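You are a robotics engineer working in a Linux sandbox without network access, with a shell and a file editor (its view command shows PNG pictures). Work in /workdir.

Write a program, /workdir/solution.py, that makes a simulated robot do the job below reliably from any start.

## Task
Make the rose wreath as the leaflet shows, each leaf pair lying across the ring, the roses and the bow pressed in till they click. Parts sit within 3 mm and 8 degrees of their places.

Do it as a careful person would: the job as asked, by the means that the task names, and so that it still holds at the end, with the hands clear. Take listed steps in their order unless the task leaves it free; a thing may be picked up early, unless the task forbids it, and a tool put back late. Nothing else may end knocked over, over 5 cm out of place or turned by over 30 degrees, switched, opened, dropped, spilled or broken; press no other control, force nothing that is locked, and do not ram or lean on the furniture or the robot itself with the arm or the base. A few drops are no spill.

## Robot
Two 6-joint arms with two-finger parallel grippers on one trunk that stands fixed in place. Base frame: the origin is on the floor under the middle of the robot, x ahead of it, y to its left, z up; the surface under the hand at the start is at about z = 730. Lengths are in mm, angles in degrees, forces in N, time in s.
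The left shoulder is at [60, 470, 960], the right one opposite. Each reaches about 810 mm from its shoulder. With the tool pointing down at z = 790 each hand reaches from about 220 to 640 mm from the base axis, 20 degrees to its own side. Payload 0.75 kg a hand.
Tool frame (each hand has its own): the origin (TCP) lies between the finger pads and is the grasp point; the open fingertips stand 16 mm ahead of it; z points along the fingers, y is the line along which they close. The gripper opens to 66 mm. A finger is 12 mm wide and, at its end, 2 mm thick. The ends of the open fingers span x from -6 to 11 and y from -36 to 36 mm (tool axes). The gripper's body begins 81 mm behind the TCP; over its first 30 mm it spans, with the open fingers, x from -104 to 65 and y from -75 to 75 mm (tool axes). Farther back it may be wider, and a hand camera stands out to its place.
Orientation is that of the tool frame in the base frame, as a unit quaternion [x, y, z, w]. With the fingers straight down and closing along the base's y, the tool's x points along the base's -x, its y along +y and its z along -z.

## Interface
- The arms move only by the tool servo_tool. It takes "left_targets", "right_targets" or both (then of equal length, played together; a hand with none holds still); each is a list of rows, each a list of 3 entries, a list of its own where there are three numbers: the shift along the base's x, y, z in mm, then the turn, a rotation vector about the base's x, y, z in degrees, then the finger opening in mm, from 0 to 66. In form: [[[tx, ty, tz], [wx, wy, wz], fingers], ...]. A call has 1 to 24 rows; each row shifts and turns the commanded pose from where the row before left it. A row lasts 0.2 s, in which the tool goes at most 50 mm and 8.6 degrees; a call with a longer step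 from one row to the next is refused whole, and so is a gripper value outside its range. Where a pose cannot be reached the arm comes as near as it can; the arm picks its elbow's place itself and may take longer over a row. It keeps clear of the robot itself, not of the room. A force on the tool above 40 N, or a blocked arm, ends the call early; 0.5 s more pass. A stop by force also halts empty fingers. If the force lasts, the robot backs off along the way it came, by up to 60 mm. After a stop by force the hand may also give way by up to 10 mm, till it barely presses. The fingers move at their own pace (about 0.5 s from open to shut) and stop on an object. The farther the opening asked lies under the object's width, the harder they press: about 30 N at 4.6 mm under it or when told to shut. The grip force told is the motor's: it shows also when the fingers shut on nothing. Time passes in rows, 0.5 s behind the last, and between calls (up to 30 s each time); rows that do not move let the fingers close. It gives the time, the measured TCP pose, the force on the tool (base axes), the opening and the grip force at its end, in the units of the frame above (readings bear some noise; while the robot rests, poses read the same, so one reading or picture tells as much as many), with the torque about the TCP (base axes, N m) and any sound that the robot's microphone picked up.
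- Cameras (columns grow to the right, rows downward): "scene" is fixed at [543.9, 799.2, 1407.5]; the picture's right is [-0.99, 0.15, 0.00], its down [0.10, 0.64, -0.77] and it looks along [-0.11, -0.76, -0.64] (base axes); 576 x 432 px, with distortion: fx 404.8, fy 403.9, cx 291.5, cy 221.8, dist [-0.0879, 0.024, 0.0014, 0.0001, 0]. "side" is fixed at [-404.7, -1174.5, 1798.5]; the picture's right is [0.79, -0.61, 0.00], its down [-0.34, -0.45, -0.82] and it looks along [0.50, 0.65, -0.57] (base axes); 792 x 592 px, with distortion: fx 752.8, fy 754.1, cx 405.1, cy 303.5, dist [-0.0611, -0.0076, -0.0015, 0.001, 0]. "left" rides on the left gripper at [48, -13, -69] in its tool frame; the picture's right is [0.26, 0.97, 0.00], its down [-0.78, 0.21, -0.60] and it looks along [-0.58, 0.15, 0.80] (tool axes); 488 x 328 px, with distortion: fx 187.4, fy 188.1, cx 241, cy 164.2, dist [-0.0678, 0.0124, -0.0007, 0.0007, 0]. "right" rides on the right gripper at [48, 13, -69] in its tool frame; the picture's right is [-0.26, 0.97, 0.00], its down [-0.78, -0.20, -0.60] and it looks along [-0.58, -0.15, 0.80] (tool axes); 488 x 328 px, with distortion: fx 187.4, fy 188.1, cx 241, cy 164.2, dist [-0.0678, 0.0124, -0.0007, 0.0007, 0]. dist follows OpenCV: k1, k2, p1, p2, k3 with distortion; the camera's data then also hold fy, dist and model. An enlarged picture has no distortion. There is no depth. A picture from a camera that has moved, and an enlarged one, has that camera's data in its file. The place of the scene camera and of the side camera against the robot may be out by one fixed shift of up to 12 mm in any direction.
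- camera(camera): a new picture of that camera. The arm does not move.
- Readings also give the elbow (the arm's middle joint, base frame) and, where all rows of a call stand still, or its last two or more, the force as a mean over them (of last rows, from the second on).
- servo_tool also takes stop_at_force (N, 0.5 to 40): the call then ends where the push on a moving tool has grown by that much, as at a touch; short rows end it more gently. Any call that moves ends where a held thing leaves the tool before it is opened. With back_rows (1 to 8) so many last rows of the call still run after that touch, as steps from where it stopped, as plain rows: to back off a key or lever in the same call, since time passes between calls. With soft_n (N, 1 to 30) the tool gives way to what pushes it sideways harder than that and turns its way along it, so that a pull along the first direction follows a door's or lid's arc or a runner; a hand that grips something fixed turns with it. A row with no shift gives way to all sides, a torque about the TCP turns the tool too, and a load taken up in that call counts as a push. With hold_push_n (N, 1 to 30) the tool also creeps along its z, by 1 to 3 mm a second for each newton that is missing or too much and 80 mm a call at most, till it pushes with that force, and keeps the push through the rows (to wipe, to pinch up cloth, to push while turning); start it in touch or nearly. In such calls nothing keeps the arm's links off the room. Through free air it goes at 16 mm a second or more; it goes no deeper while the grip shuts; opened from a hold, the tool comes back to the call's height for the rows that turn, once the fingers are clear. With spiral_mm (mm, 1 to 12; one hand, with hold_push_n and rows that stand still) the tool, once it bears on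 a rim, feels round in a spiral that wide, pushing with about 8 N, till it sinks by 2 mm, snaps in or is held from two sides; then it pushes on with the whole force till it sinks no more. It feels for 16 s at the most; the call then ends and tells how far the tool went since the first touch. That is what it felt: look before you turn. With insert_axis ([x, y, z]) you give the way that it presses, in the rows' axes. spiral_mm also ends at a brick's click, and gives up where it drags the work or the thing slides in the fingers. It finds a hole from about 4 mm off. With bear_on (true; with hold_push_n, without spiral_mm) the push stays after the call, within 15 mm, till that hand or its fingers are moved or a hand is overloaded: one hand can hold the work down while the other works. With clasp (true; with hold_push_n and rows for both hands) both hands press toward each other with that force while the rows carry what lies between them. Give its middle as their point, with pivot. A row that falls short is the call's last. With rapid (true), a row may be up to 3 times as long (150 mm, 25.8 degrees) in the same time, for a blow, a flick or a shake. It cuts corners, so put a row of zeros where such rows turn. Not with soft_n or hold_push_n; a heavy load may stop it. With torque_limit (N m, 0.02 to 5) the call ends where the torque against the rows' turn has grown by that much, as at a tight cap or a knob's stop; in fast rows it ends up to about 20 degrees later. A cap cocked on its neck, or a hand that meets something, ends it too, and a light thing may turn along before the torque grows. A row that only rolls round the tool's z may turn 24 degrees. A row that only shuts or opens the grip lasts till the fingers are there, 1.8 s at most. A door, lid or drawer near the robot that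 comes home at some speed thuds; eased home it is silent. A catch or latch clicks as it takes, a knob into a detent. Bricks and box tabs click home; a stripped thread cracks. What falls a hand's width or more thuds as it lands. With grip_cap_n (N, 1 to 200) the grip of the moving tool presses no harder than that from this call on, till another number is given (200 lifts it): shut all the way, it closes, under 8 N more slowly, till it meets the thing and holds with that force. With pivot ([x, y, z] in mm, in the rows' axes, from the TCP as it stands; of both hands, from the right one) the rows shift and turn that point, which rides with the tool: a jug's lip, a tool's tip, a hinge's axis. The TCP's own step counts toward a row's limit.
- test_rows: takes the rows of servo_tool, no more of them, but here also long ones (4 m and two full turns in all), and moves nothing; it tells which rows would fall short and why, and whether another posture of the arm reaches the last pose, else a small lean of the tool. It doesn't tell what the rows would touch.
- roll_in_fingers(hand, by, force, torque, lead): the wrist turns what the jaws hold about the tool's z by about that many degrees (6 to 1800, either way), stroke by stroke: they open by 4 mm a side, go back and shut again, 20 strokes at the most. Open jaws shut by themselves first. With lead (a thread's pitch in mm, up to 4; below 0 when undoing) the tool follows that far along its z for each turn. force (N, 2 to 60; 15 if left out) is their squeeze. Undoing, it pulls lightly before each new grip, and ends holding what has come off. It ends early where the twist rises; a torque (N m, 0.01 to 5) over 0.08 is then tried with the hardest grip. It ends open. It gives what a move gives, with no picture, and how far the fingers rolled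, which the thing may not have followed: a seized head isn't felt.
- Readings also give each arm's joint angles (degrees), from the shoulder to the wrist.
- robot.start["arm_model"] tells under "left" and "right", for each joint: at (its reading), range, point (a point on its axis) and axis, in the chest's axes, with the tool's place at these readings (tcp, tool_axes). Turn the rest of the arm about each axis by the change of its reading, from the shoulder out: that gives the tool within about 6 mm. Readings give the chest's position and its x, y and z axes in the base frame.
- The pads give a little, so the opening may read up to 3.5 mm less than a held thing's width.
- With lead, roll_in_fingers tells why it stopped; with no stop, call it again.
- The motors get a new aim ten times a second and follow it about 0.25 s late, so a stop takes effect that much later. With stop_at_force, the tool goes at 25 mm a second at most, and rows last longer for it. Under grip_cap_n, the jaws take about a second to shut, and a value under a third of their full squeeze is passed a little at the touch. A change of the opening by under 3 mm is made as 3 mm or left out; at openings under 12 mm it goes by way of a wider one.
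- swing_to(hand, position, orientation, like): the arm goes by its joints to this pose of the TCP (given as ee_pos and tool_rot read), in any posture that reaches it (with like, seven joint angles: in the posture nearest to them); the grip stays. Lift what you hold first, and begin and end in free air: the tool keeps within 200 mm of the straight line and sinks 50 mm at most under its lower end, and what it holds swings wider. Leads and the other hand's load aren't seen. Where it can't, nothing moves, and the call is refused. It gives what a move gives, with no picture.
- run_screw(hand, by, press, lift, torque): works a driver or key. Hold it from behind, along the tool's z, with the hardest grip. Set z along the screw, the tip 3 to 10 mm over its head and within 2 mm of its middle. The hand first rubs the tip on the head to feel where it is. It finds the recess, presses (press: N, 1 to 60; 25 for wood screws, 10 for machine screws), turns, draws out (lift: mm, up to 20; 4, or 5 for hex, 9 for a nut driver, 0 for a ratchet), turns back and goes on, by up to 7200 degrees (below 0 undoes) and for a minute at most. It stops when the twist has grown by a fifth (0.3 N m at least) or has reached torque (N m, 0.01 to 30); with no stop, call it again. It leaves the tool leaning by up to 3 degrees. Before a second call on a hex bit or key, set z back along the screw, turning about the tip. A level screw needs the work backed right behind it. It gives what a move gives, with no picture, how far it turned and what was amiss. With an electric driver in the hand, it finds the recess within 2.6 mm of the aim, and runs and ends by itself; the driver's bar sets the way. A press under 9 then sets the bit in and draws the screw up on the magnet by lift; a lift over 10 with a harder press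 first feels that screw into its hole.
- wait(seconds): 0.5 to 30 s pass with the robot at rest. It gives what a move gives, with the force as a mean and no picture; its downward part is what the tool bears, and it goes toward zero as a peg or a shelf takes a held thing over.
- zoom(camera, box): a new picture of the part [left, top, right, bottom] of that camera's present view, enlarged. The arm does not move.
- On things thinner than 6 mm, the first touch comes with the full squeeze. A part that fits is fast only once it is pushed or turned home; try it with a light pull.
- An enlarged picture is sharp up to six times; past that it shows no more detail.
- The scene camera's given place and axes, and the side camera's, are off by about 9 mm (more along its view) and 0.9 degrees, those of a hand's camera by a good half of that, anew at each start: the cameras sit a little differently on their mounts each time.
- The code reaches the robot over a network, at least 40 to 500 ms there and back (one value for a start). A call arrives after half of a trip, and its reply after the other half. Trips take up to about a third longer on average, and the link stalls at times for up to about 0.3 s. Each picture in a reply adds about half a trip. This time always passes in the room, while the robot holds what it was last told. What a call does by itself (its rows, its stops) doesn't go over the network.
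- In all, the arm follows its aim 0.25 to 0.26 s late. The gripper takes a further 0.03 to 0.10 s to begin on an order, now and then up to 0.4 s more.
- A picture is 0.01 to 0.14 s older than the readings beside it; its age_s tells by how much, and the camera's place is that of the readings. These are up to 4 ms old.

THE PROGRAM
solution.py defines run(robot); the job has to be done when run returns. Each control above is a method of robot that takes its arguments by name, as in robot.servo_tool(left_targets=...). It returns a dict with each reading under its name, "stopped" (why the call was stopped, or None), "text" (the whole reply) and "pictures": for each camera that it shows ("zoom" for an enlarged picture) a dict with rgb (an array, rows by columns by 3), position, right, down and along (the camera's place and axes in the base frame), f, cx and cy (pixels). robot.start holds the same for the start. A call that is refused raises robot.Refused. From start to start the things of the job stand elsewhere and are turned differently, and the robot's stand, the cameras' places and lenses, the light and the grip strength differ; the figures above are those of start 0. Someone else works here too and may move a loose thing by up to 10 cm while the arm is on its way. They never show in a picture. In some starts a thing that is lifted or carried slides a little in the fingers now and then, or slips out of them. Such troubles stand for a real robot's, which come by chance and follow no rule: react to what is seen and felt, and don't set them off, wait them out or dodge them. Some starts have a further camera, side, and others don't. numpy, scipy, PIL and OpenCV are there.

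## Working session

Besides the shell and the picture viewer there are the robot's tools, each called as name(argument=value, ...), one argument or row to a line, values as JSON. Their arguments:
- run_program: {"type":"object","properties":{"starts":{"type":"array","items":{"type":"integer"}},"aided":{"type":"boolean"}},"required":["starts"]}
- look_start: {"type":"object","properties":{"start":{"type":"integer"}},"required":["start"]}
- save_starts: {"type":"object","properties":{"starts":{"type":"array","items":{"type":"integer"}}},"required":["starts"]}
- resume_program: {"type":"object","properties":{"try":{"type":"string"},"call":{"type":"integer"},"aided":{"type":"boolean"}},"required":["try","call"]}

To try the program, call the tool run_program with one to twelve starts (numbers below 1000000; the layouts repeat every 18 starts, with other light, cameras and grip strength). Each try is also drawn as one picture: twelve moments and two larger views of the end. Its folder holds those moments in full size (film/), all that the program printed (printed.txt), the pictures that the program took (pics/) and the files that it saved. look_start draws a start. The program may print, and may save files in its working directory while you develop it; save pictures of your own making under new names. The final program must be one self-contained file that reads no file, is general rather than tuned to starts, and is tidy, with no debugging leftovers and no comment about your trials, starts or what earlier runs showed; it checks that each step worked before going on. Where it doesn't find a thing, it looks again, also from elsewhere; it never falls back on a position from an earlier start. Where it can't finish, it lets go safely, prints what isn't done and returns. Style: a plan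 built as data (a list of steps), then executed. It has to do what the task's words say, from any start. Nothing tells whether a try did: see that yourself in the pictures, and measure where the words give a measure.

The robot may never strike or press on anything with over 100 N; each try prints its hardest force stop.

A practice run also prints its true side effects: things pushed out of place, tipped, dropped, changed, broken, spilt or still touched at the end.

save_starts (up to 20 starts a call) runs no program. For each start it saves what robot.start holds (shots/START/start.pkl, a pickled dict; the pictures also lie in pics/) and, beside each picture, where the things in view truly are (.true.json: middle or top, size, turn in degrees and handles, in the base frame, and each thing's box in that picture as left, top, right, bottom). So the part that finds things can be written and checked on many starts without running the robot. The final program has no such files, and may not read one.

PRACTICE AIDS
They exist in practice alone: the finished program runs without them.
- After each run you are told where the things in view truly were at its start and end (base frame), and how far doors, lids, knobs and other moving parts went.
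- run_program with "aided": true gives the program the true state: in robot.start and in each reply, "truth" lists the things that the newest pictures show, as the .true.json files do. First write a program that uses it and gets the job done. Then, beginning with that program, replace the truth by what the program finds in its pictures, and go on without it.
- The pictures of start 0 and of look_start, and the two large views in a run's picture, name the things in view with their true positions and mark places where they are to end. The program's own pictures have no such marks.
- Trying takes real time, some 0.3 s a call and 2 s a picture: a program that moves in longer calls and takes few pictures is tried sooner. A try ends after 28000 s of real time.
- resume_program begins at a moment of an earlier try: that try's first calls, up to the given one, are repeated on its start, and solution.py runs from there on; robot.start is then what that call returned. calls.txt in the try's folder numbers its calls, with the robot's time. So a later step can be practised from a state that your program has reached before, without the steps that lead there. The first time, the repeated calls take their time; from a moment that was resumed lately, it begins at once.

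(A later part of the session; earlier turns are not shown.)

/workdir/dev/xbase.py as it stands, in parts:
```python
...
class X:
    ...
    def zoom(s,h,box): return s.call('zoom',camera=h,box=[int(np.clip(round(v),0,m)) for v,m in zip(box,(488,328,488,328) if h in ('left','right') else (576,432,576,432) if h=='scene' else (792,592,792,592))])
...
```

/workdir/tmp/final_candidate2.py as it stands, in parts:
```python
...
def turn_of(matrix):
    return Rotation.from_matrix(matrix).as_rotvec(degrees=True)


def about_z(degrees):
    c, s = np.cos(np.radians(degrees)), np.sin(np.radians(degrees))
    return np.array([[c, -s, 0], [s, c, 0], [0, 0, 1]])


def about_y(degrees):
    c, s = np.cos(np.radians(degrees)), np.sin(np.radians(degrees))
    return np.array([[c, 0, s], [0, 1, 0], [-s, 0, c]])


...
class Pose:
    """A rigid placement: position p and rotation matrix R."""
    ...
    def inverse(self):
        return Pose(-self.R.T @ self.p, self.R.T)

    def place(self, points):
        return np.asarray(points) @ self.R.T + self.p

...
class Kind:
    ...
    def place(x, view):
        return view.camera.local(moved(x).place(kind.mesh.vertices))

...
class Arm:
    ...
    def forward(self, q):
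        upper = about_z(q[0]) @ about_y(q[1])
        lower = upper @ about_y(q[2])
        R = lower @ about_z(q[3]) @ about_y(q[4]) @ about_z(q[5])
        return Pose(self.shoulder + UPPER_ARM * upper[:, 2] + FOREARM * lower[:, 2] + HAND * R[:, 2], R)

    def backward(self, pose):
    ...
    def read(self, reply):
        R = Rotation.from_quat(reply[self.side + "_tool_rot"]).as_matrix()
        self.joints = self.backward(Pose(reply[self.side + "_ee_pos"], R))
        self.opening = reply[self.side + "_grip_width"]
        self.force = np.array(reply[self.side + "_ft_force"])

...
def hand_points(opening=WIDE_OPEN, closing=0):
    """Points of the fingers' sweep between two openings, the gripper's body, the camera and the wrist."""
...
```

```bash
cd /workdir; cat > solution.py <<'E'
def run(robot):
    print("\n".join(l for l in robot.start["text"].splitlines() if not l.startswith(("chest","truth")) and "force" not in l and "torque" not in l))
E
python3 - <<'E'
import json,glob,sys
sys.path.insert(0,'dev')
import numpy as np
src=''.join(open(f).read() for f in sorted(glob.glob('src/*.py')))
exec(src)
class A(Arm):
    def __init__(s,side): s.side=side; s.shoulder=np.array([60,470 if side=='left' else -470,960.])
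np.set_printoptions(precision=1,suppress=True)
for f in sorted(glob.glob('runs/044_start1028/pics/*zoom.json'))[-40:]:
    p=json.load(open(f)); R=Rotation.from_matrix(np.array([p[k] for k in ("right","down","along")]).T).as_matrix()
    print(f[-13:],p['position'],*[ (s[0],A(s).backward(Pose(p['position'],R)@MOUNTS[s].inverse())) for s in ('left','right')])
E
```

```text
064_zoom.json [336.1, -52.7, 899.9] ('l', array([ -64.7,   68.9,   27.5,   29.5,   90.1, -102. ])) ('r', array([ 58.8,  45.1,  72.6, -19.1,  35.6,   6.4]))
068_zoom.json [476.7, 112.5, 935.3] ('l', array([-42.8,  61.4,  35.2, -11.7,  85.8,  91.2])) ('r', array([ 53.2,  80.8,   0. ,   3.7, 110.6, 157.3]))
069_zoom.json [476.7, 112.5, 935.3] ('l', array([-42.8,  61.4,  35.2, -11.7,  85.8,  91.2])) ('r', array([ 53.2,  80.8,   0. ,   3.7, 110.6, 157.2]))
072_zoom.json [330.8, 113.1, 947.9] ('l', array([-51.1,  28.5,  91.2,  -0.8,  22.9,   1. ])) ('r', array([ 67.7,  79.9,   0. , -36. , 115.7,  78. ]))
073_zoom.json [330.8, 113.1, 947.9] ('l', array([-51.1,  28.5,  91.2,  -0.8,  22.9,   1. ])) ('r', array([ 67.7,  79.9,   0. , -36. , 115.7,  78. ]))
075_zoom.json [213.6, 408.8, 1056.7] ('l', array([-19.3, -15.9, 118.4,   3.3,  76. ,  -2.9])) ('r', array([ 77.2,  75.6,   0. ,  -1.8, 101.4,  64.3]))
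078_zoom.json [499.4, -343.6, 1030.7] ('l', array([-60.1,  77.7,   0. ,   6. ,  98.5, -34.8])) ('r', array([14.1, 38.1, 58.5, -2. , 76.7,  9. ]))
080_zoom.json [421.9, -348.0, 1065.3] ('l', array([-63.4,  75.7,   0. ,  -0.9, 104.8, -39.4])) ('r', array([15.4, 25.4, 72.5,  0.4, 83.1,  9.9]))
082_zoom.json [290.8, -347.0, 1066.0] ('l', array([-71.1,  74.9,   0. ,  -1.1, 106.1, -47.2])) ('r', array([ 21.9,   2.5, 101.1,   1. ,  77.5,  16.2]))
086_zoom.json [497.6, 236.0, 1021.7] ('l', array([-24.6,  43.8,  50.8,   1.5,  76.7, -29.2])) ('r', array([ 57.5,  77.1,   0. ,  -8.6, 100.1,  21.6]))
088_zoom.json [420.3, 238.2, 1055.8] ('l', array([-27.1,  31.5,  65.3,  -2.8,  82.1, -31.5])) ('r', array([ 60.9,  75. ,   0. ,  -1.3, 107.8,  26.1]))
091_zoom.json [287.4, 237.3, 1058.4] ('l', array([-37.2,  10.3,  94. ,  -3.1,  74.2, -41.1])) ('r', array([ 69.4,  73.8,   0. ,  -0.7, 109.5,  34.7]))
096_zoom.json [459.9, -351.3, 883.7] ('l', array([-64.2,  86.2,   0. ,  21.6, 106.1, -89.3])) ('r', array([ 14.4,  36.2,  91.8,  27.9,  36.9, -64.5]))
098_zoom.json [474.6, -258.3, 911.0] ('l', array([-58.6,  84.4,   0. ,   3.4,  92.3, -26.8])) ('r', array([23.9, 46.4, 68.5, -3.2, 61.4, 27.2]))
103_zoom.json [523.7, -288.8, 877.2] ('l', array([-64.5,  89.7,   0. ,  25.3, 107.3,  83. ])) ('r', array([12.7, 43. , 93.7, 47. , 31. , 88.1]))
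112_zoom.json [533.0, -275.9, 915.0] ('l', array([-63.6,  87.3,   0. ,  25. , 109.3,  84.1])) ('r', array([14. , 39.9, 89.4, 38.4, 36.5, 98.5]))
115_zoom.json [509.6, 43.8, 910.0] ('l', array([-51.7,  86.3,   0. ,  23.2, 109.9,  84. ])) ('r', array([ 45.1,  72.2,  27.5,  16.6,  57.1, 140. ]))
119_zoom.json [197.6, 22.0, 873.3] ('l', array([ -76.6,   41.8,   85.1,   43.3,   52.7, -106.8])) ('r', array([ 78.5,  54.4,  61.5, -38.4,  62.9,  63.2]))
120_zoom.json [506.5, 43.3, 878.9] ('l', array([-51.9,  89. ,   0. ,  22.6, 107.3,  82.7])) ('r', array([ 45.3,  73.8,  30.4,  17.1,  52.8, 139. ]))
123_zoom.json [197.4, 21.4, 873.3] ('l', array([ -76.6,   41.9,   85. ,   43.3,   52.6, -106.9])) ('r', array([ 78.6,  54.3,  61.6, -38.4,  63. ,  63.2]))
124_zoom.json [510.6, 44.8, 868.9] ('l', array([-51.6,  89.8,   0. ,  22.7, 106.4,  83.1])) ('r', array([ 45.2,  76.1,  27.7,  17.1,  53.1, 139.3]))
127_zoom.json [197.3, 21.2, 873.3] ('l', array([ -76.6,   41.9,   85. ,   43.4,   52.6, -106.9])) ('r', array([ 78.6,  54.3,  61.7, -38.4,  63. ,  63.3]))
128_zoom.json [509.3, 44.8, 861.5] ('l', array([-51.6,  90.4,   0. ,  22.4, 106. ,  83.3])) ('r', array([ 45.3,  76.5,  28.3,  17.4,  52.3, 139.6]))
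133_zoom.json [504.4, 29.7, 890.3] ('l', array([-52.8,  88. ,   0. ,  22.3, 109. ,  83.9])) ('r', array([ 44.5,  69.1,  37.4,  18.6,  51. , 138.4]))
141_zoom.json [399.8, -354.0, 881.7] ('l', array([-67.6,  86.2,   0. ,  19.6, 108.5, -95.7])) ('r', array([ 16.4,  28.4, 105.8,  32.5,  32.5, -70.9]))
143_zoom.json [412.0, -261.2, 911.0] ('l', array([-62.3,  84.2,   0. ,   3.7,  93.1, -33.8])) ('r', array([27.1, 36.9, 85.3, -3.3, 54.2, 27.4]))
148_zoom.json [442.8, -275.5, 882.5] ('l', array([-57.7,  87.6,   0. , -13.9,  97.3, -50.4])) ('r', array([24.1, 53.3, 66. ,  3. , 75.2,  1.7]))
155_zoom.json [436.9, -276.0, 914.5] ('l', array([-58.1,  85.5,   0. , -14.4,  99.1, -50.8])) ('r', array([24.3, 49.4, 66.6,  2.9, 78.8,  2.7]))
159_zoom.json [610.5, -106.2, 917.3] ('l', array([-50.7,  84.2,   0. ,   5.1,  99.1, 100.1])) ('r', array([ 31.7,  82.2,   0. ,   4. ,  93.2, 152.5]))
163_zoom.json [288.1, -56.0, 870.0] ('l', array([-67.7,  58. ,  55.3,  33.4,  46. , -71.1])) ('r', array([ 65.5,  49.4,  71.8, -38.8,  63.9,  70.8]))
164_zoom.json [610.5, -106.2, 919.0] ('l', array([-50.7,  84. ,   0. ,   5.2,  99.2, 100.1])) ('r', array([ 31.7,  82. ,   0. ,   3.9,  93.3, 152.5]))
168_zoom.json [287.6, -56.6, 870.1] ('l', array([-67.8,  58. ,  55.3,  33.4,  46. , -71.1])) ('r', array([ 65.6,  49.3,  72. , -38.9,  63.9,  71. ]))
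169_zoom.json [606.4, -106.5, 941.8] ('l', array([-51. ,  82.5,   0. ,   5.5, 101.3,  99. ])) ('r', array([ 31.7,  79.9,   0. ,   4.6,  95.2, 151.7]))
172_zoom.json [287.3, -57.1, 870.1] ('l', array([-67.9,  58. ,  55.2,  33.4,  46. , -71.2])) ('r', array([ 65.6,  49.2,  72.1, -38.9,  64. ,  71.1]))
173_zoom.json [597.9, -113.5, 917.6] ('l', array([-51.7,  84.1,   0. ,   4.9, 100. ,  98.9])) ('r', array([ 31.6,  70.2,  23.8,   4.8,  81.7, 151.2]))
194_zoom.json [548.4, -348.9, 876.3] ('l', array([-60.5,  86.9,   0. ,  30.2, 100.1, -74.2])) ('r', array([ 11.4,  48.1,  72.1,  27.7,  36.4, -54.7]))
196_zoom.json [557.4, -269.1, 904.3] ('l', array([-52.5,  85.3,   0. , -12.8,  76.1, -15.8])) ('r', array([ 23.5,  71.7,  22.8, -21.1,  93.5,  29.6]))
220_zoom.json [556.8, -519.5, 879.0] ('l', array([ -66.5,   87.7,    0. ,   32.1,  108.2, -147.9])) ('r', array([  -8.5,   41.9,   85.8,   46.7,   43.8, -157.8]))
224_zoom.json [562.2, -514.5, 892.6] ('l', array([ -66.3,   87.2,    0. ,   33.3,   98. , -149.8])) ('r', array([  -5.1,   39.5,   88.4,   41.6,   31.7, -153.5]))
256_zoom.json [533.4, -433.0, 1095.0] ('l', array([-60.3,  75.6,   0. ,   4.8, 107.6, -56.1])) ('r', array([  3.9,  46.9,  31.9,   4.9,  98.5, -22. ]))
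```

resume_program(
  try="044_start1028",
  call=150,
  aided=true,
)

```text
start 1028: the program ran to its end; ended at 258 s after 0 calls; force stops 0; side effects: wreath leaves is still touched; picture: runs/049_start1028/film.png
truly, at the start (base frame, mm): leaf pair middle [364.0, -293.0, 752.0], turned 84.0 degrees; leaf pair middle [461.0, -275.0, 755.0], turned -90.0 degrees; leaf pair middle [523.0, -275.0, 755.0], turned -90.0 degrees; leaf pair middle [619.0, -284.0, 752.0], turned -114.0 degrees; leaf pair middle [399.0, -390.0, 755.0], turned -90.0 degrees; leaf pair middle [436.0, -490.0, 746.0], turned -116.0 degrees; leaf pair middle [585.0, -415.0, 752.0], turned -58.0 degrees; ribbon bow middle [458.0, 132.0, 747.0], turned 44.0 degrees; pink rose middle [638.0, 391.0, 750.0], turned 140.0 degrees; red rose middle [404.0, 368.0, 750.0], turned 72.0 degrees; pink rose middle [499.0, 367.0, 750.0], turned -38.0 degrees; pink rose middle [422.0, 264.0, 756.0], turned 165.0 degrees; red rose middle [499.0, 224.0, 759.0], turned -90.0 degrees; pink rose middle [627.0, 276.0, 756.0], turned 60.0 degrees; wreath project board middle [514.0, -50.0, 741.0], turned -90.0 degrees; wreath ring middle [533.0, -50.0, 744.0], turned -90.0 degrees
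truly, at the end (base frame, mm): leaf pair middle [364.0, -293.0, 752.0], turned 84.0 degrees; leaf pair middle [356.0, 73.0, 863.0], turned -37.0 degrees; leaf pair middle [497.0, 48.0, 755.0], turned -79.0 degrees; leaf pair middle [619.0, -284.0, 752.0], turned -114.0 degrees; leaf pair middle [399.0, -390.0, 755.0], turned -90.0 degrees; leaf pair middle [436.0, -490.0, 746.0], turned -116.0 degrees; leaf pair middle [585.0, -415.0, 752.0], turned -58.0 degrees; ribbon bow middle [458.0, 132.0, 747.0], turned 44.0 degrees; pink rose middle [638.0, 391.0, 750.0], turned 140.0 degrees; red rose middle [404.0, 368.0, 750.0], turned 72.0 degrees; pink rose middle [499.0, 367.0, 750.0], turned -38.0 degrees; pink rose middle [422.0, 264.0, 756.0], turned 165.0 degrees; red rose middle [499.0, 224.0, 759.0], turned -90.0 degrees; pink rose middle [627.0, 276.0, 756.0], turned 60.0 degrees; wreath project board middle [514.0, -50.0, 741.0], turned -90.0 degrees; wreath ring middle [533.0, -50.0, 744.0], turned -90.0 degrees
time_s: 257.6
left_ee_pos: [274.0, 396.4, 997.1]
left_tool_rot: [0.134, 0.99, -0.041, 0.008]
left_grip_width: 66.0
left_joint angles: [15.0, -25.1, 0.0, 126.8, 4.6, 76.9, -1.5]
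left_elbow: [-11.1, 488.9, 1257.0]
right_ee_pos: [352.9, 57.5, 879.7]
right_tool_rot: [-0.5, 0.789, 0.23, 0.271]
right_grip_width: 6.8
right_joint angles: [57.7, 33.2, 0.0, 86.7, 27.6, 21.7, -29.4]
right_elbow: [173.9, -289.1, 1178.1]
right joints allow a turn about the tool's z of: [200.0, -140.0]
```

```bash
cd /workdir; cat > solution.py <<'E'
def run(robot):
    def go(tag, rows):
        r=robot.servo_tool(right_targets=rows)
        print(tag, 't',r['time_s'], r['right_ee_pos'], r['right_joint angles'], r['stopped'], [l for l in r['text'].splitlines() if 'reach' in l or 'short' in l], [k for k in r if not k.startswith(('left_','right_'))] if tag=='out' else '')
    z=[0,0,0]
    go('aside',[[[0,-40,0],z,66]]*9)
    go('out',[[[30,0,0],z,66]]*20)
    go('still',[[z,z,66]]*2)
    go('back',[[[-30,0,0],z,66]]*5)
    go('out small',[[[10,0,0],z,66]]*14+[[[2,0,0],z,66]]*10)
    go('out tiny',[[[1,0,0],z,66]]*10)
    go('out tiny',[[[1,0,0],z,66]]*10)
    go('back',[[[-30,0,0],z,66]]*5)
    go('out and back',[[[30,0,0],z,66]]*8+[[[-30,0,0],z,66]]*8)
    go('back',[[[-30,0,0],z,66]]*3)
    go('roll',[[z,[0,0,-8],66]]*20)
    go('roll',[[z,[0,0,-8],66]]*10)
    go('roll tiny',[[z,[0,0,-.5],66]]*10)
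    go('roll back',[[z,[0,0,8],66]]*10)
    t=robot.test_rows(right_targets=[[[30,0,0],z,66]]*20)
    print({k:v for k,v in t.items() if k!='pictures'})
    t=robot.test_rows(right_targets=[[[3,0,0],z,66]]*2)
    print({k:v for k,v in t.items() if k!='pictures'})
E
```

```text
(no output)
```

run_program(
  starts=[1026],
  aided=true,
)

```text
start 1026: the program ran to its end; ended at 32 s after 16 calls; force stops 0; side effects: none; picture: runs/050_start1026/film.png
truly, at the start (base frame, mm): leaf pair middle [381.0, -189.0, 745.0], turned 33.0 degrees; leaf pair middle [593.0, -223.0, 752.0], turned 122.0 degrees; leaf pair middle [473.0, -225.0, 755.0], turned -90.0 degrees; leaf pair middle [535.0, -225.0, 755.0], turned -90.0 degrees; leaf pair middle [378.0, -376.0, 752.0], turned 96.0 degrees; leaf pair middle [496.0, -418.0, 746.0], turned -13.0 degrees; leaf pair middle [548.0, -360.0, 752.0], turned 12.0 degrees; ribbon bow middle [541.0, 198.0, 747.0], turned 152.0 degrees; pink rose middle [364.0, 354.0, 759.0], turned -90.0 degrees; red rose middle [578.0, 372.0, 756.0], turned -16.0 degrees; pink rose middle [499.0, 443.0, 750.0], turned -116.0 degrees; pink rose middle [364.0, 274.0, 759.0], turned -90.0 degrees; red rose middle [401.0, 448.0, 750.0], turned 36.0 degrees; pink rose middle [578.0, 275.0, 756.0], turned 130.0 degrees; wreath ring middle [483.0, 0.0, 744.0], turned -90.0 degrees; wreath project board middle [464.0, 0.0, 741.0], turned -90.0 degrees
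truly, at the end (base frame, mm): leaf pair middle [381.0, -189.0, 745.0], turned 33.0 degrees; leaf pair middle [593.0, -223.0, 752.0], turned 122.0 degrees; leaf pair middle [473.0, -225.0, 755.0], turned -90.0 degrees; leaf pair middle [535.0, -225.0, 755.0], turned -90.0 degrees; leaf pair middle [378.0, -376.0, 752.0], turned 96.0 degrees; leaf pair middle [496.0, -418.0, 746.0], turned -13.0 degrees; leaf pair middle [548.0, -360.0, 752.0], turned 12.0 degrees; ribbon bow middle [541.0, 198.0, 747.0], turned 152.0 degrees; pink rose middle [364.0, 354.0, 759.0], turned -90.0 degrees; red rose middle [578.0, 372.0, 756.0], turned -16.0 degrees; pink rose middle [499.0, 443.0, 750.0], turned -116.0 degrees; pink rose middle [364.0, 274.0, 759.0], turned -90.0 degrees; red rose middle [401.0, 448.0, 750.0], turned 36.0 degrees; pink rose middle [578.0, 275.0, 756.0], turned 130.0 degrees; pink t-shirt middle [776.0, -409.0, 762.0], its own corners (two of the hem, then the upper outer ends) [[855.0, -405.0, 731.0], [783.0, -413.0, 731.0], [727.0, -311.0, 731.0], [831.0, -486.0, 731.0]], the middle of its top edge [692.0, -387.0, 735.0], 21% lying open; wreath ring middle [483.0, 0.0, 744.0], turned -90.0 degrees
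 row is in reach', 'every row is in reach': '', 'truth': [{'name': 'leaf pair', 'centre': [381.0, -189.0, 745.0], 'size': [80.0, 23.0, 33.0], 'yaw': 33.0, 'tilt': 65, 'foot_top_z': [727.0, 762.0]}, {'name': 'leaf pair', 'centre': [593.0, -223.0, 752.0], 'size': [80.0, 23.0, 33.0], 'yaw': 122.0, 'tilt': 0, 'foot_top_z': [736.0, 769.0]}, {'name': 'leaf pair', 'centre': [473.0, -225.0, 755.0], 'size': [80.0, 23.0, 33.0], 'yaw': -90.0, 'tilt': 0, 'foot_top_z': [739.0, 772.0]}, {'name': 'leaf pair', 'centre': [535.0, -225.0, 755.0], 'size': [80.0, 23.0, 33.0], 'yaw': -90.0, 'tilt': 0, 'foot_top_z': [739.0, 772.0]}, {'name': 'leaf pair', 'centre': [378.0, -376.0, 752.0], 'size': [80.0, 23.0, 33.0], 'yaw': 96.0, 'tilt': 0, 'foot_top_z': [736.0, 769.0]}, {'name': 'leaf pair', 'centre': [496.0, -418.0, 746.0], 'size': [80.0, 23.0, 33.0], 'yaw': -13.0, 'tilt': 0, 'foot_top_z': [730.0, 763.0]}, {'name': 'leaf pair', 'centre': [548.0, -360.0, 752.0], 'size': [80.0, 23.0, 33.0], 'yaw': 12.0, 'tilt': 0, 'foot_top_z': [736.0, 769.0]}, {'name': 'ribbon bow', 'centre': [541.0, 198.0, 747.0], 'size': [65.0, 56.0, 35.0], 'yaw': 152.0, 'tilt': 22, 'foot_top_z': [721.0, 774.0]}, {'name': 'pink rose', 'centre': [364.0, 354.0, 759.0], 'size': [44.0, 44.0, 39.0], 'yaw': -90.0, 'tilt': 0, 'foot_top_z': [739.0, 778.0]}, {'name': 'red rose', 'centre': [578.0, 372.0, 756.0], 'size': [44.0, 44.0, 39.0], 'yaw': -16.0, 'tilt': 0, 'foot_top_z': [736.0, 775.0]}, {'name': 'pink rose', 'centre': [499.0, 443.0, 750.0], 'size': [44.0, 44.0, 39.0], 'yaw': -116.0, 'tilt': 0, 'foot_top_z': [730.0, 769.0]}, {'name': 'pink rose', 'centre': [364.0, 274.0, 759.0], 'size': [44.0, 44.0, 39.0], 'yaw': -90.0, 'tilt': 0, 'foot_top_z': [739.0, 778.0]}, {'name': 'red rose', 'centre': [401.0, 448.0, 750.0], 'size': [44.0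, 44.0, 39.0], 'yaw': 36.0, 'tilt': 0, 'foot_top_z': [730.0, 769.0]}, {'name': 'pink rose', 'centre': [578.0, 275.0, 756.0], 'size': [44.0, 44.0, 39.0], 'yaw': 130.0, 'tilt': 0, 'foot_top_z': [736.0, 775.0]}, {'name': 'pink t-shirt', 'centre': [776.0, -409.0, 762.0], 'corners': [[677.0, -365.0, 732.0], [847.0, -509.0, 734.0], [877.0, -460.0, 734.0], [729.0, -292.0, 738.0]], 'top_z': 841.0, 'own_corners': [[855.0, -405.0, 731.0], [783.0, -413.0, 731.0], [727.0, -311.0, 731.0], [831.0, -486.0, 731.0]], 'lies_open': 0.21, 'neck': [692.0, -387.0, 735.0]}, {'name': 'wreath ring', 'centre': [483.0, 0.0, 744.0], 'size': [236.0, 263.0, 16.0], 'yaw': -90.0, 'tilt': 0, 'foot_top_z': [736.0, 752.0]}]}
```

```bash
cd /workdir; cut -c1-900 runs/050_start1026/printed.txt
```

```text
aside t 2.4 [322.8, -501.0, 1029.0] [-6.7, -17.0, 0.0, 113.8, -0.1, 83.9, -6.8] None [] 
out t 5.1 [600.0, -504.1, 1026.0] [-3.6, 49.7, 0.0, 17.4, 0.0, 113.7, -3.8] None ['right hand out of reach, approached as far as the arm can: row 10 (row 10: the arm is stretched; short by 24.0 mm and 0.0 degrees)'] ['stopped', 'text', 'time_s', 'right hand out of reach, approached as far as the arm can', "right joints allow a turn about the tool's z of", 'chest position', 'chest axes', 'truth', 'pictures']
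still t 6.1 [598.9, -503.8, 1021.7] [-3.6, 50.1, 0.0, 17.4, 0.0, 114.1, -3.8] None [] 
back t 7.8 [452.7, -500.9, 1028.4] [-4.5, 7.6, 0.0, 86.5, 0.0, 87.0, -4.8] None [] 
out small t 12.6 [599.1, -503.3, 1023.2] [-3.5, 50.4, 0.0, 16.6, 0.0, 114.5, -3.8] None ['right hand out of reach, approached as far as the arm can: row 21 (row 21: the arm is stretched; short by 4.0 mm and 0.0 degrees)'] 
out tiny t 13.8 [599.7, -502.9, 1024.4] [-3.5, 50.3, 0.0, 16.4, 0.0, 114.4, -3.7] None ['right hand out of reach, approached as far as the arm can: row 3 (row 3: the arm is stretched; short by 3.0 mm and 0.0 degrees)'] 
out tiny t 16.4 [603.3, -502.9, 1008.9] [-3.5, 54.0, 0.0, 12.3, 0.0, 116.1, -3.7] None [] 
back t 18.0 [457.5, -499.6, 1023.1] [-4.3, 8.5, 0.0, 86.2, 0.1, 86.3, -4.5] None [] 
out and back t 19.6 [602.0, -504.7, 1021.6] [-3.7, 50.4, 0.0, 16.8, 0.0, 113.6, -3.9] None ['right hand out of reach, approached as far as the arm can: row 5 (row 5: the arm is stretched; short by 4.0 mm and 0.0 degrees)'] 
back t 20.9 [513.9, -500.3, 1014.2] [-3.9, 20.8, 0.0, 70.2, 0.1, 91.1, -4.1] None [] 
roll t 25.5 [509.6, -501.2, 1018.7] [-3.9, 19.8, 0.0, 70.9, -0.2, 91.3, 155.6] None [] 
roll t 26.7 [510.3, -500.5, 1018.8] [-3.9, 19.8, 0.0, 70.9, 0.0, 91.2, 174.7] None ['right hand out of reach, approached as far as the arm can: row 3 (row 3: joint 6 at its end (1 is at the shoulder); short by 1.0 mm and 4.0 degrees)'] 
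roll tiny t 29.3 [509.2, -507.5, 1019.0] [-5.0, 19.8, 0.0, 70.9, 0.6, 91.3, 175.3] None [] 
roll back t 31.9 [508.7, -509.5, 1023.4] [-5.1, 19.8, 0.0, 70.1, 0.0, 92.2, 96.7] None [] 
{'stopped': None, 'text': 'right hand would fall short: row 4, 5, 6, 7, 8, 9, 10, 11, 12, 13, 14, 15, 16, 17, 18, 19, 20 (row 4: the arm is stretched; short by 32.0 mm and 0.0 degrees; no clear posture reaches the last pose from here)', 'right hand would fall short': 'row 4, 5, 6, 7, 8, 9, 10, 11, 12, 13, 14, 15, 16, 17, 18, 19, 20 (row 4: the arm is stretched; short by 32.0 mm and 0.0 degrees; no clear posture reaches the last pose from here)', 'truth': [{'name': 'leaf pair', 'centre': [381.0, -189.0, 745.0], 'size': [80.0, 23.0, 33.0], 'yaw': 33.0, 'tilt': 65, 'foot_top_z': [727.0, 762.0]}, {'name': 'leaf pair', 'centre': [593.0, -223.0, 752.0], 'size': [80.0, 23.0, 33.0], 'yaw': 122.0, 'tilt': 0, 'foot_top_z': [736.0, 769.0]}, {'name': 'leaf pair', 'centre': [473.0, -225.0, 755.0], 'size': [80.0, 23.0, 33.0], 'yaw': -90.0, 'tilt': 0, 'foot_top_z': [739.0, 772.0]}, {'name': 'leaf pair'
{'stopped': None, 'text': 'every row is in reach', 'every row is in reach': '', 'truth': [{'name': 'leaf pair', 'centre': [381.0, -189.0, 745.0], 'size': [80.0, 23.0, 33.0], 'yaw': 33.0, 'tilt': 65, 'foot_top_z': [727.0, 762.0]}, {'name': 'leaf pair', 'centre': [593.0, -223.0, 752.0], 'size': [80.0, 23.0, 33.0], 'yaw': 122.0, 'tilt': 0, 'foot_top_z': [736.0, 769.0]}, {'name': 'leaf pair', 'centre': [473.0, -225.0, 755.0], 'size': [80.0, 23.0, 33.0], 'yaw': -90.0, 'tilt': 0, 'foot_top_z': [739.0, 772.0]}, {'name': 'leaf pair', 'centre': [535.0, -225.0, 755.0], 'size': [80.0, 23.0, 33.0], 'yaw': -90.0, 'tilt': 0, 'foot_top_z': [739.0, 772.0]}, {'name': 'leaf pair', 'centre': [378.0, -376.0, 752.0], 'size': [80.0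, 23.0, 33.0], 'yaw': 96.0, 'tilt': 0, 'foot_top_z': [736.0, 769.0]}, {'name': 'leaf pair', 'centre': [496.0, -418.0, 746.0], 'size': [80.0, 23.0, 33.0], 'yaw': -13.0, 'tilt': 0, 'f
```

```bash
cd /workdir; python3 - <<'E'
import pickle,glob,numpy as np
np.set_printoptions(precision=1,suppress=True,linewidth=200)
R=[]
for f in sorted(glob.glob('runs/043_*/moves.pkl')):
    M=[m for m in pickle.load(open(f,'rb')) if 'goal' in m]
    big=[]
    for m in M:
        if not m['touching'] and not m['stopped']:
            d=m['command']-m['joints']; R.append(np.r_[m['goal'],d,m['joints']-m['goal']])
            if np.abs(d).max()>8: big.append((m['n'],m['side'][0],m['goal'].round().astype(int).tolist(),d.round().astype(int).tolist()))
    print(f[5:17],len(M),len(big),big[:2])
R=np.array(R); print(R.shape)
for lo,hi in ((0,18),(18,25),(25,35),(35,60),(60,150)):
    k=(R[:,2]>=lo)&(R[:,2]<hi); print(lo,hi,k.sum(),'mean',R[k,6:12].mean(0),'sd',R[k,6:12].std(0),'max',np.abs(R[k,6:12]).max(0),'err99',np.percentile(np.abs(R[k,12:]),99,axis=0))
for lo,hi in ((0,20),(20,30),(30,45),(45,130)):
    k=(R[:,4]>=lo)&(R[:,4]<hi); print('bend',lo,hi,k.sum(),'mean',R[k,6:12].mean(0),'sd',R[k,6:12].std(0),'max',np.abs(R[k,6:12]).max(0))
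E
grep -n "heard\|approached" runs/043_*/log.txt | grep -v snap | cut -c1-150 | head -5
python3 - <<'E'
import pickle,glob
for f in sorted(glob.glob('/workdir/shots/*/start.pkl'))[:10]:
    s=pickle.load(open(f,'rb')); print(f[15:20],s['right_ee_pos'],s['right_tool_rot'],s['left_ee_pos'],s['left_tool_rot'])
print(s['arm_model']['right'])
E
```

```text
043_start70/ 552 0 []
043_start71/ 431 0 []
043_start72/ 553 0 []
043_start73/ 583 2 [(659, 'r', [64, 25, 112, -58, 22, 86], [1, 0, 1, -8, -1, 9]), (821, 'r', [42, 14, 128, 71, 20, -95], [1, 0, 2, 9, -2, -9])]
043_start74/ 583 0 []
043_start75/ 517 0 []
043_start76/ 542 0 []
043_start77/ 521 0 []
043_start78/ 644 0 []
043_start79/ 573 1 [(920, 'l', [-52, 64, 63, 89, 13, 89], [0, -2, 1, 11, -1, -11])]
043_start80/ 543 0 []
043_start81/ 480 0 []
(5785, 18)
runs/043_start78/log.txt:335:   # 757 stopped:  | heard: thud
0/sta [276.2, -84.6, 1054.8] [-0.003, 1.0, -0.009, -0.005] [322.9, 145.3, 1051.9] [0.001, 1.0, 0.009, -0.007]
1/sta [365.8, -200.9, 1012.9] [-0.002, 1.0, -0.008, -0.009] [347.3, 61.5, 979.7] [0.002, 1.0, 0.01, -0.007]
10/st [381.7, -248.5, 974.6] [-0.003, 1.0, -0.006, -0.008] [340.4, 95.7, 1044.4] [0.002, 1.0, 0.009, -0.007]
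11/st [324.5, -138.9, 989.1] [-0.002, 1.0, -0.009, -0.007] [318.1, 155.6, 1043.9] [0.002, 1.0, 0.009, -0.006]
12/st [367.2, -196.4, 998.3] [-0.002, 1.0, -0.007, -0.009] [280.1, 73.2, 1069.5] [0.002, 1.0, 0.01, -0.005]
13/st [269.6, -105.6, 1061.9] [-0.003, 1.0, -0.009, -0.005] [327.3, 134.3, 1052.7] [0.001, 1.0, 0.008, -0.008]
14/st [330.0, -124.8, 1045.1] [-0.003, 1.0, -0.009, -0.007] [322.7, 145.3, 1056.1] [0.002, 1.0, 0.009, -0.007]
15/st [450.5, -330.7, 974.1] [-0.002, 1.0, -0.004, -0.011] [287.8, 16.5, 1052.6] [0.004, 1.0, 0.011, -0.006]
16/st [365.8, -200.4, 995.6] [-0.002, 1.0, -0.007, -0.008] [333.0, 117.3, 1004.8] [0.003, 1.0, 0.009, -0.007]
17/st [269.9, -101.8, 1067.0] [-0.004, 1.0, -0.009, -0.005] [373.2, 188.3, 1015.2] [0.001, 1.0, 0.008, -0.008]
{'at': [60.28, 13.75, 0.0, 70.62, 0.07, 96.8, 59.83], 'range': [[-175.0, 175.0], [-104.0, 70.0], [0.0, 0.0], [2.0, 178.0], [-175.0, 175.0], [-105.0, 126.0], [-175.0, 175.0]], 'point': [[60.0, -470.0, -48.1], [60.0, -470.0, 0.0], [60.0, -470.0, 0.0], [124.0, -357.9, 277.3], [222.7, -185.0, 296.9], [272.0, -98.6, 306.7], [270.9, -100.4, 202.0]], 'axis': [[0.0, 0.0, 1.0], [-0.8685, 0.4958, 0.0], [0.0, 0.0, 0.0], [-0.8685, 0.4958, 0.0], [0.4934, 0.8643, 0.0982], [-0.8685, 0.4957, 0.0013], [-0.0112, -0.017, -0.9998]], 'slides': [False, False, False, False, False, False, False], 'tcp': [269.9, -102.0, 107.0], 'tool_axes': [[-0.9999, -0.0071, 0.0105], [-0.0073, 0.9998, -0.017], [-0.0104, -0.017, -0.9998]]}<stdin>:14: RuntimeWarning: Mean of empty slice.
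numpy/_core/_methods.py:136: RuntimeWarning: invalid value encountered in divide
  ret = um.true_divide(
numpy/_core/_methods.py:222: RuntimeWarning: Degrees of freedom <= 0 for slice
  ret = _var(a, axis=axis, dtype=dtype, out=out, ddof=ddof,
numpy/_core/_methods.py:180: RuntimeWarning: invalid value encountered in divide
  arrmean = um.true_divide(arrmean, div, out=arrmean,
numpy/_core/_methods.py:211: RuntimeWarning: invalid value encountered in divide
  ret = um.true_divide(
Traceback (most recent call last):
  File "<stdin>", line 14, in <module>
ValueError: zero-size array to reduction operation maximum which has no identity
```

```bash
cd /workdir; python3 - <<'E' 2>&1 | grep -v Warn
import pickle,glob,numpy as np
np.set_printoptions(precision=1,suppress=True,linewidth=200)
R=[]
for f in sorted(glob.glob('runs/04[3]_*/moves.pkl')+glob.glob('runs/03[5-9]_*/moves.pkl')):
    M=[m for m in pickle.load(open(f,'rb')) if 'goal' in m]
    for m in M:
        if not m['touching'] and not m['stopped']:
            d=m['command']-m['joints']; R.append(np.r_[m['goal'],d,m['joints']-m['goal']])
R=np.array(R); print(R.shape)
for lo,hi in ((0,18),(18,25),(25,35),(35,60),(60,150)):
    k=(R[:,2]>=lo)&(R[:,2]<hi)
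    if k.sum(): print(lo,hi,k.sum(),'mean',R[k,6:12].mean(0),'sd',R[k,6:12].std(0),'max',np.abs(R[k,6:12]).max(0),'err99',np.percentile(np.abs(R[k,12:]),99,axis=0))
for lo,hi in ((0,20),(20,30),(30,45),(45,130)):
    k=(R[:,4]>=lo)&(R[:,4]<hi)
    if k.sum(): print('bend',lo,hi,k.sum(),'mean',R[k,6:12].mean(0),'sd',R[k,6:12].std(0),'max',np.abs(R[k,6:12]).max(0))
E
grep -n "route\|bring\|sight" runs/045_start1028/log.txt | sed -n 8,24p | cut -c1-200
```

```text
(23855, 18)
0 18 12 mean [ 0.  -3.6  5.5 -0.  -4.3 -0. ] sd [0.5 3.1 5.7 1.1 3.4 1. ] max [ 0.9  6.8 14.1  1.8  8.8  2. ] err99 [ 1.1  5.3 10.6  3.1  5.2  2.2]
18 25 285 mean [-0.1 -1.2  1.2 -0.1 -1.1  0. ] sd [0.6 2.6 4.9 1.  3.2 0.9] max [ 2.2 10.8 16.9  2.9 11.1  2.6] err99 [1.1 4.7 8.6 2.7 5.5 3.2]
25 35 1049 mean [-0.1 -1.1  1.1  0.2 -1.5 -0.2] sd [0.5 2.  3.5 1.  2.6 1. ] max [ 1.7 10.1 15.1  4.5 10.3  4.5] err99 [1.6 5.3 8.6 2.8 5.7 3. ]
35 60 8298 mean [-0.  -0.6  0.   0.  -1.  -0.1] sd [0.5 1.3 2.1 1.7 2.  1.7] max [ 2.2  7.6 12.8  7.9 10.2  7.8] err99 [1.4 2.8 4.7 4.3 4.4 4.2]
60 150 14211 mean [-0.  -0.1  0.2 -0.  -0.9  0. ] sd [0.7 1.1 1.4 1.8 1.4 1.9] max [ 3.5  5.9  6.8 45.2  7.  45.6] err99 [1.6 3.2 3.9 5.2 3.7 5.5]
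bend 0 20 358 mean [-0.1 -0.2 -0.5  0.7 -0.6 -0.8] sd [0.7 1.2 1.2 5.7 1.6 5.9] max [ 2.1  3.2  4.1 45.2  6.6 45.6]
bend 20 30 2001 mean [ 0.1  0.1 -0.3  0.2 -0.9 -0.2] sd [0.7 1.1 1.2 3.1 1.5 3.2] max [ 2.7  6.3  6.4 11.4  6.8 12.2]
bend 30 45 4320 mean [ 0.1 -0.1 -0.3 -0.  -1.   0. ] sd [0.6 1.2 1.4 2.  1.6 2.1] max [2.8 5.8 7.1 7.6 6.6 8.7]
bend 45 130 17176 mean [-0.  -0.4  0.3 -0.  -0.9  0. ] sd [0.6 1.3 2.  1.1 1.8 1.2] max [ 3.5 10.8 16.9  5.1 11.1  6.2]
26:  #114 route 2.21 right hole 12 spin -75 pitch -14 h 27.5 roll 0 picklean 12 margins 24 7 [ 572.3 -129.6  739. ] tilt 0 w 13  
31:  #125 sight f 0.71 0.74 g 6.8 sq 0.02 dheld [ 1.  -0.6  3.1] [0.6 4.3 0.9] off [0. 0. 0.] tip [ 452.5 -279.3  793.4] c [ 453.4 -278.7  809.9] yaw 89.9 tilt 3.7 TRUE leaf [ 451.1 -278.1  812. ] yaw
34:  #129 sight f 0.76 g 6.8 sq 0.02 dheld [-0.2 -0.2 -0.5] [ 0.5 -2.   0.2] off [0. 0. 0.] tip [ 572.6 -131.6  797.5] c [ 572.8 -131.3  814. ] yaw -51.1 tilt 1.4 TRUE leaf [ 572.1 -131.1  815. ] yaw 
36:  #131 bring 11 rel [-2.7 -2.   9.1]
38:  #133 sight f 0.88 g 6.8 sq 0.02 dheld [-0.   0.6 -1. ] [-0.9 -1.2 -0.8] off [1.1 0.4 0.8] rel [-3.5 -2.6 11. ] rot [-2.6  0.7  0.2] F [ 0.1 -0.4  1. ] [ 570.1 -132.1  779. ] yaw 129.0 tilt 3
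39:  #134 bring 6 rel [-2.9 -1.1  1.5]
40:  #135 bring -4.5 rel [-3.1 -0.9 -8.7]
41:  #137 sight f 0.77 g 6.8 sq 0.02 dheld [ 0.3  0.1 -0.2] [-0.2  0.3 -0.1] off [0.8 0.1 0.3] rel [-2.4 -1.3 -8.5] rot [-0.4  0.3 -0.4] F [-8.9 -4.3  0.8] [ 571.1 -131.1  760. ] yaw 128.0 tilt 1
47:  #150 route 1.58 right hole 6 spin -255 pitch -14 h 27.5 roll 0 picklean 16 margins 16 15 [418.5  -9.7 739. ] tilt 0 w 13  
53:  #162 sight f 0.84 0.84 g 6.4 sq 0.03 dheld [-0.4 -0.5 -0. ] [-0.3 -0.4 -0.3] off [0. 0. 0.] tip [ 611.7 -287.4  791. ] c [ 611.4 -287.1  807.5] yaw 66.6 tilt 1.3 TRUE leaf [ 609.1 -287.1  807. ] 
56:  #167 sight f 0.79 g 6.4 sq 0.03 dheld [ 0.2  0.1 -0.2] [-0.7  0.8  0.5] off [0. 0. 0.] tip [416.1 -14.5 772. ] c [416.1 -14.3 788.5] yaw 154.1 tilt 0.8 TRUE leaf [416.1 -14.1 787. ] yaw -26.0 til
58:  #169 bring 11 rel [-0.8 -0.3  6.1]
60:  #171 sight f 0.82 g 6.4 sq 0.02 dheld [-0.5  0.   0.1] [-0.5 -1.2 -0.3] off [-0.2  0.2 -0.9] rel [-2.5 -1.5  5.2] rot [-2.2  0.4 -0.5] F [-4.6 -7.2  1. ] [418.1 -10.1 773. ] yaw -26.0 tilt 3
61:  #172 bring 6 rel [ 0.3 -0.1  5.7]
62:  #173 bring -4.5 rel [ 1.2 -0.3  0.3]
63:  #175 sight f 0.78 g 6.4 sq 0.02 dheld [-0.1 -0.2 -0.4] [ 0.7 -0.8  0.2] off [-0.3  0.2 -1.2] rel [ 1.3 -0.8  0.5] rot [-0.5  0.2 -0.4] F [-2.5 -2.5  7.5] [422.1 -10.1 768. ] yaw -26.0 tilt 1
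64:  #176 bring 7 rel [-1.2 -3.4  4.4]
```

```bash
cd /workdir; python3 - <<'E' 2>&1 | grep -v Warn
import pickle,glob,numpy as np
src=''.join(open(f).read() for f in sorted(glob.glob('src/*.py')))
exec(src)
class A(Arm):
    def __init__(s,side): s.side=side; s.shoulder=np.array([60,470 if side=='left' else -470,960.])
np.set_printoptions(precision=1,suppress=True,linewidth=200)
for f in sorted(glob.glob('runs/043_*/moves.pkl'))[:6]:
  for side in ('right','left'):
    a=A(side)
    M=[m for m in pickle.load(open(f,'rb')) if 'goal' in m and m['side']==side and not m['touching'] and not m['stopped']]
    out=[]
    for m in M:
        c=a.forward(m['command']-JOINT_PLAY*m['way']/2); j=a.forward(m['joints'])
        out.append(np.r_[c.p-j.p,turn_of(c.R@j.R.T)])
    out=np.array(out)
    print(f[5:17],side,*[np.median(x,0) for x in np.array_split(out,4)],'sd',out.std(0))
E
```

```text
043_start70/ right [ 2.3  2.9  2.   0.3 -0.7 -0.2] [ 2.4  2.   2.4  0.  -1.  -0.5] [ 2.5  1.4  1.1 -0.2 -1.4 -0.2] [ 1.9  0.8  1.7 -0.2 -0.3 -0.3] sd [1.7 1.9 6.1 1.  0.9 0.4]
043_start70/ left [ 0.9 -1.2  0.7 -0.  -0.7  0. ] [ 1.7 -2.4  2.9 -0.4 -0.7 -0. ] [ 0.7 -3.2  1.1 -0.4 -1.5  0.3] [ 0.6 -2.1  0.4  0.1 -1.4  0.3] sd [1.6 2.4 7.6 1.3 0.8 0.4]
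043_start71/ right [ 2.2  2.7  4.9  0.8 -2.   0.4] [ 2.3  2.8  0.4  0.1 -1.   0.3] [ 3.7  2.6  2.2  1.1 -1.1 -0.3] [ 2.3  4.2  0.3 -0.1 -0.6 -0.2] sd [1.6 1.9 7.1 1.4 0.9 0.4]
043_start71/ left [ 1.1 -1.2 -1.6  0.4 -0.6  0.1] [ 4.  -1.6  2.1 -0.7 -1.3 -0.2] [ 3.   1.1 -0.4  0.5 -1.2  0. ] [ 3.7  0.8  2.1 -1.1 -0.7  0. ] sd [1.8 2.4 7.3 1.2 1.  0.4]
043_start72/ right [ 2.8  2.6  1.9  0.3 -1.  -0. ] [ 4.2  0.9  0.6  0.7 -1.   0.1] [ 4.1  0.9 -0.2 -0.1 -1.4  0. ] [ 4.8  1.4  0.8 -0.1 -1.  -0.1] sd [1.7 1.9 6.1 1.2 0.8 0.5]
043_start72/ left [ 2.2 -2.3  0.7  0.  -0.9 -0. ] [ 8.4 -0.4  1.1 -0.2 -1.1  0.1] [ 6.4  2.2  1.1 -0.1 -0.6  0.2] [ 6.5 -0.2  1.1  0.1 -1.3  0.1] sd [2.9 2.7 7.2 1.1 0.9 0.4]
043_start73/ right [ 3.   2.3  0.3  0.1 -0.7  0. ] [ 3.4  1.8 -0.7 -0.2 -0.3  0.2] [-0.  -0.5  2.4  0.3 -1.8 -0.1] [-2.   1.3  1.5  1.1 -1.8 -0.2] sd [2.8 2.2 6.3 0.9 1.  0.3]
043_start73/ left [ 1.5 -1.5 -1.2 -0.2 -0.4 -0. ] [ 3.  -2.9 -2.2 -0.3 -0.8  0.2] [ 1.1 -2.6  6.7 -1.  -1.5 -0. ] [-2.7 -3.3  7.5 -1.1 -1.3  0.1] sd [2.9 2.  8.5 1.  0.8 0.3]
043_start74/ right [ 2.9  0.7  2.9 -0.  -0.9  0.1] [ 2.6  2.1  3.8  0.2 -0.7 -0.2] [ 3.1  0.8  1.6 -0.4 -0.7 -0.5] [ 3.   6.1  5.4  0.1 -0.9 -0.2] sd [1.5 3.1 7.1 1.2 0.8 0.4]
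043_start74/ left [ 1.9 -2.6  1.2 -0.6 -1.   0.1] [ 2.5 -1.4  2.8 -0.2 -1.3 -0. ] [ 5.   0.   2.4 -0.2 -1.2  0.5] [ 6.1 -1.6  1.4 -0.7 -1.5 -0.4] sd [2.2 2.  6.7 1.2 1.  0.5]
043_start75/ right [ 3.   3.   3.3  0.8 -1.4  0.2] [ 2.3  3.9  0.   0.5 -1.1  0.2] [ 2.5  3.8  1.3 -0.2 -1.1 -0. ] [ 3.5  5.5  3.4  0.2 -0.9 -0.1] sd [1.6 2.  6.9 1.1 0.9 0.3]
043_start75/ left [ 1.2 -1.9  1.8 -0.3 -0.7 -0.1] [ 3.  -0.8  1.2 -0.2 -0.6 -0.1] [ 2.6 -3.9 -0.2  0.3 -1.5 -0.2] [ 1.6 -3.9 -1.6 -0.  -1.1  0.1] sd [1.8 2.5 7.5 1.2 0.9 0.4]
```

```bash
cd /workdir; cat > dev/arms.py <<'E'
import pickle,glob,numpy as np,sys
src=''.join(open(f).read() for f in sorted(glob.glob('src/*.py')))
exec(src)
class A(Arm):
    def __init__(s,side): s.side=side; s.shoulder=np.array([60,470 if side=='left' else -470,960.])
np.set_printoptions(precision=0,suppress=True,linewidth=200)
AR={s:A(s) for s in ('left','right')}
def body(a,q):
    t=a.forward(q); elbow=a.shoulder+UPPER_ARM*(about_z(q[0])@about_y(q[1]))[:,2]; wrist=t.p-HAND*t.axis
    links=np.vstack([np.linspace(a.shoulder,elbow,8),np.linspace(elbow,wrist,12),np.linspace(wrist,t.p-110*t.axis,4)])
    return t.place(hand_points()),links
def dist(a,q,b,r):
    h1,l1=body(a,q); h2,l2=body(b,r); T1,T2=cKDTree(h2),cKDTree(l2)
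    return min(T1.query(h1[::2])[0].min(),T1.query(l1)[0].min()-50,T2.query(h1[::2])[0].min()-50,T2.query(l1)[0].min()-100)
if __name__=='__main__':
    from_robot=lambda j,sg:np.array([j[0]*sg,j[1]+11.2,j[3]-11.2,j[4]*sg,j[5],j[6]*sg])
    print('1026',dist(AR['left'],from_robot([64.3, 34.7, 0.0, 71.1, -22.1, 85.7, 87.1],-1),AR['right'],from_robot([52.6, 59.2, 0.0, 46.1, 18.2, 45.7, 141.2],1)))
    out=[]
    for f in sorted(glob.glob(sys.argv[1]+'/moves.pkl')):
        cur={}
        for m in pickle.load(open(f,'rb')):
            if 'goal' not in m: continue
            s=m['side']; o='left' if s=='right' else 'right'
            if o in cur and abs(AR[o].forward(cur[o]).p[1])<330 :
                q0,q1=m['before'][1],m['joints']
                n=2+int(np.abs(q1-q0).max()/8)
                if n>3:
                    d=[dist(AR[s],q,AR[o],cur[o]) for q in np.linspace(q0,q1,n)]
                    out.append((min(d),d[0],d[-1],f[5:17],m['n'],s,AR[s].forward(q0).p,AR[s].forward(q1).p,AR[o].forward(cur[o]).p))
            cur[s]=m['joints']
    out.sort(key=lambda t:t[0]); print(len(out),np.percentile([o[0] for o in out],[1,5,10,25,50]))
    for o in out[:16]: print('%.0f %.0f %.0f'%o[:3],*o[3:])
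E
python3 dev/arms.py 'runs/043_*'; python3 - <<'E'
import json,glob
for f in sorted(glob.glob('/workdir/runs/044_start1019/pics/*zoom.json'),key=lambda f:int(f.split('/')[-1].split('_')[0]))[105:165]:
    p=json.load(open(f)); print(f.split('/')[-1][:-10],[round(v) for v in p['position']],end='; ')
E
```

```text
1026 -32.274243468584906
379 [21. 39. 48. 72. 93.]
1 233 27 043_start75/ 196 left [267. 391. 994.] [234.  32. 850.] [438. 100. 819.]
14 59 335 043_start77/ 497 right [252.  78. 859.] [ 265. -404. 1001.] [507.  56. 812.]
14 26 261 043_start75/ 208 left [234.  31. 852.] [268. 390. 994.] [432.  80. 799.]
14 332 61 043_start77/ 481 right [ 262. -410.  998.] [252.  78. 859.] [510.  53. 825.]
23 41 375 043_start72/ 465 right [311.  78. 852.] [ 263. -406.  995.] [551.  64. 806.]
28 28 297 043_start76/ 750 right [327. -85. 856.] [ 259. -399.  990.] [512.  -2. 806.]
29 52 285 043_start77/ 290 left [258.  -6. 858.] [249. 400. 991.] [474.  14. 806.]
30 270 30 043_start70/ 144 left [260. 398. 984.] [262.  78. 903.] [483. -39. 818.]
30 261 55 043_start77/ 277 left [250. 396. 978.] [259.  -4. 856.] [477.  21. 823.]
30 251 30 043_start81/ 373 left [275. 395. 986.] [285. 121. 857.] [459.  -1. 822.]
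32 71 189 043_start77/ 326 left [154. 173. 883.] [250. 403. 981.] [319.  63. 809.]
32 34 335 043_start72/ 384 right [448.   7. 847.] [ 265. -406.  988.] [303. 112. 860.]
33 189 75 043_start77/ 313 left [249. 400. 991.] [154. 172. 882.] [325.  63. 823.]
34 252 34 043_start72/ 370 left [276. 389. 990.] [303. 112. 860.] [457.   7. 825.]
35 77 267 043_start74/ 556 right [248.  13. 848.] [ 267. -396.  993.] [450.  29. 812.]
36 258 83 043_start74/ 540 right [ 266. -401.  990.] [248.  12. 848.] [455.  24. 829.]
306 [373, -96, 875]; 312 [356, -394, 882]; 314 [382, -296, 908]; 318 [441, -312, 876]; 325 [428, -308, 907]; 329 [436, 61, 901]; 343 [233, 101, 1081]; 344 [233, 101, 1081]; 347 [363, -98, 1054]; 349 [293, -122, 1044]; 352 [190, -123, 1067]; 355 [419, 215, 1055]; 357 [289, 226, 1064]; 359 [196, 223, 1063]; 363 [274, -153, 885]; 365 [224, -75, 911]; 371 [252, -19, 862]; 381 [252, -22, 892]; 386 [420, 103, 886]; 395 [321, 76, 880]; 398 [397, 101, 906]; 403 [459, 98, 862]; 412 [455, 80, 902]; 417 [414, 165, 877]; 421 [133, 16, 881]; 422 [413, 166, 853]; 425 [132, 17, 881]; 426 [418, 162, 838]; 431 [410, 168, 864]; 438 [518, 199, 865]; 445 [518, 197, 840]; 449 [520, 197, 870]; 453 [517, 198, 867]; 456 [518, 197, 841]; 460 [518, 198, 867]; 465 [258, -416, 885]; 468 [257, -313, 915]; 473 [294, -316, 875]; 482 [285, -328, 912]; 487 [438, 43, 897]; 491 [344, 339, 874]; 492 [440, 45, 865]; 494 [345, 339, 874]; 495 [439, 44, 857]; 506 [316, 72, 880]; 510 [396, 101, 906]; 514 [395, 11, 872]; 524 [398, 10, 902]; 527 [424, 110, 896]; 530 [124, -53, 912]; 531 [423, 112, 872]; 535 [124, -53, 912]; 536 [427, 109, 856]; 538 [124, -52, 912]; 539 [428, 109, 852]; 544 [428, 109, 881]; 548 [312, -90, 1016]; 549 [312, -90, 1016]; 550 [312, -90, 1016]; 553 [343, 127, 1037]; 
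```

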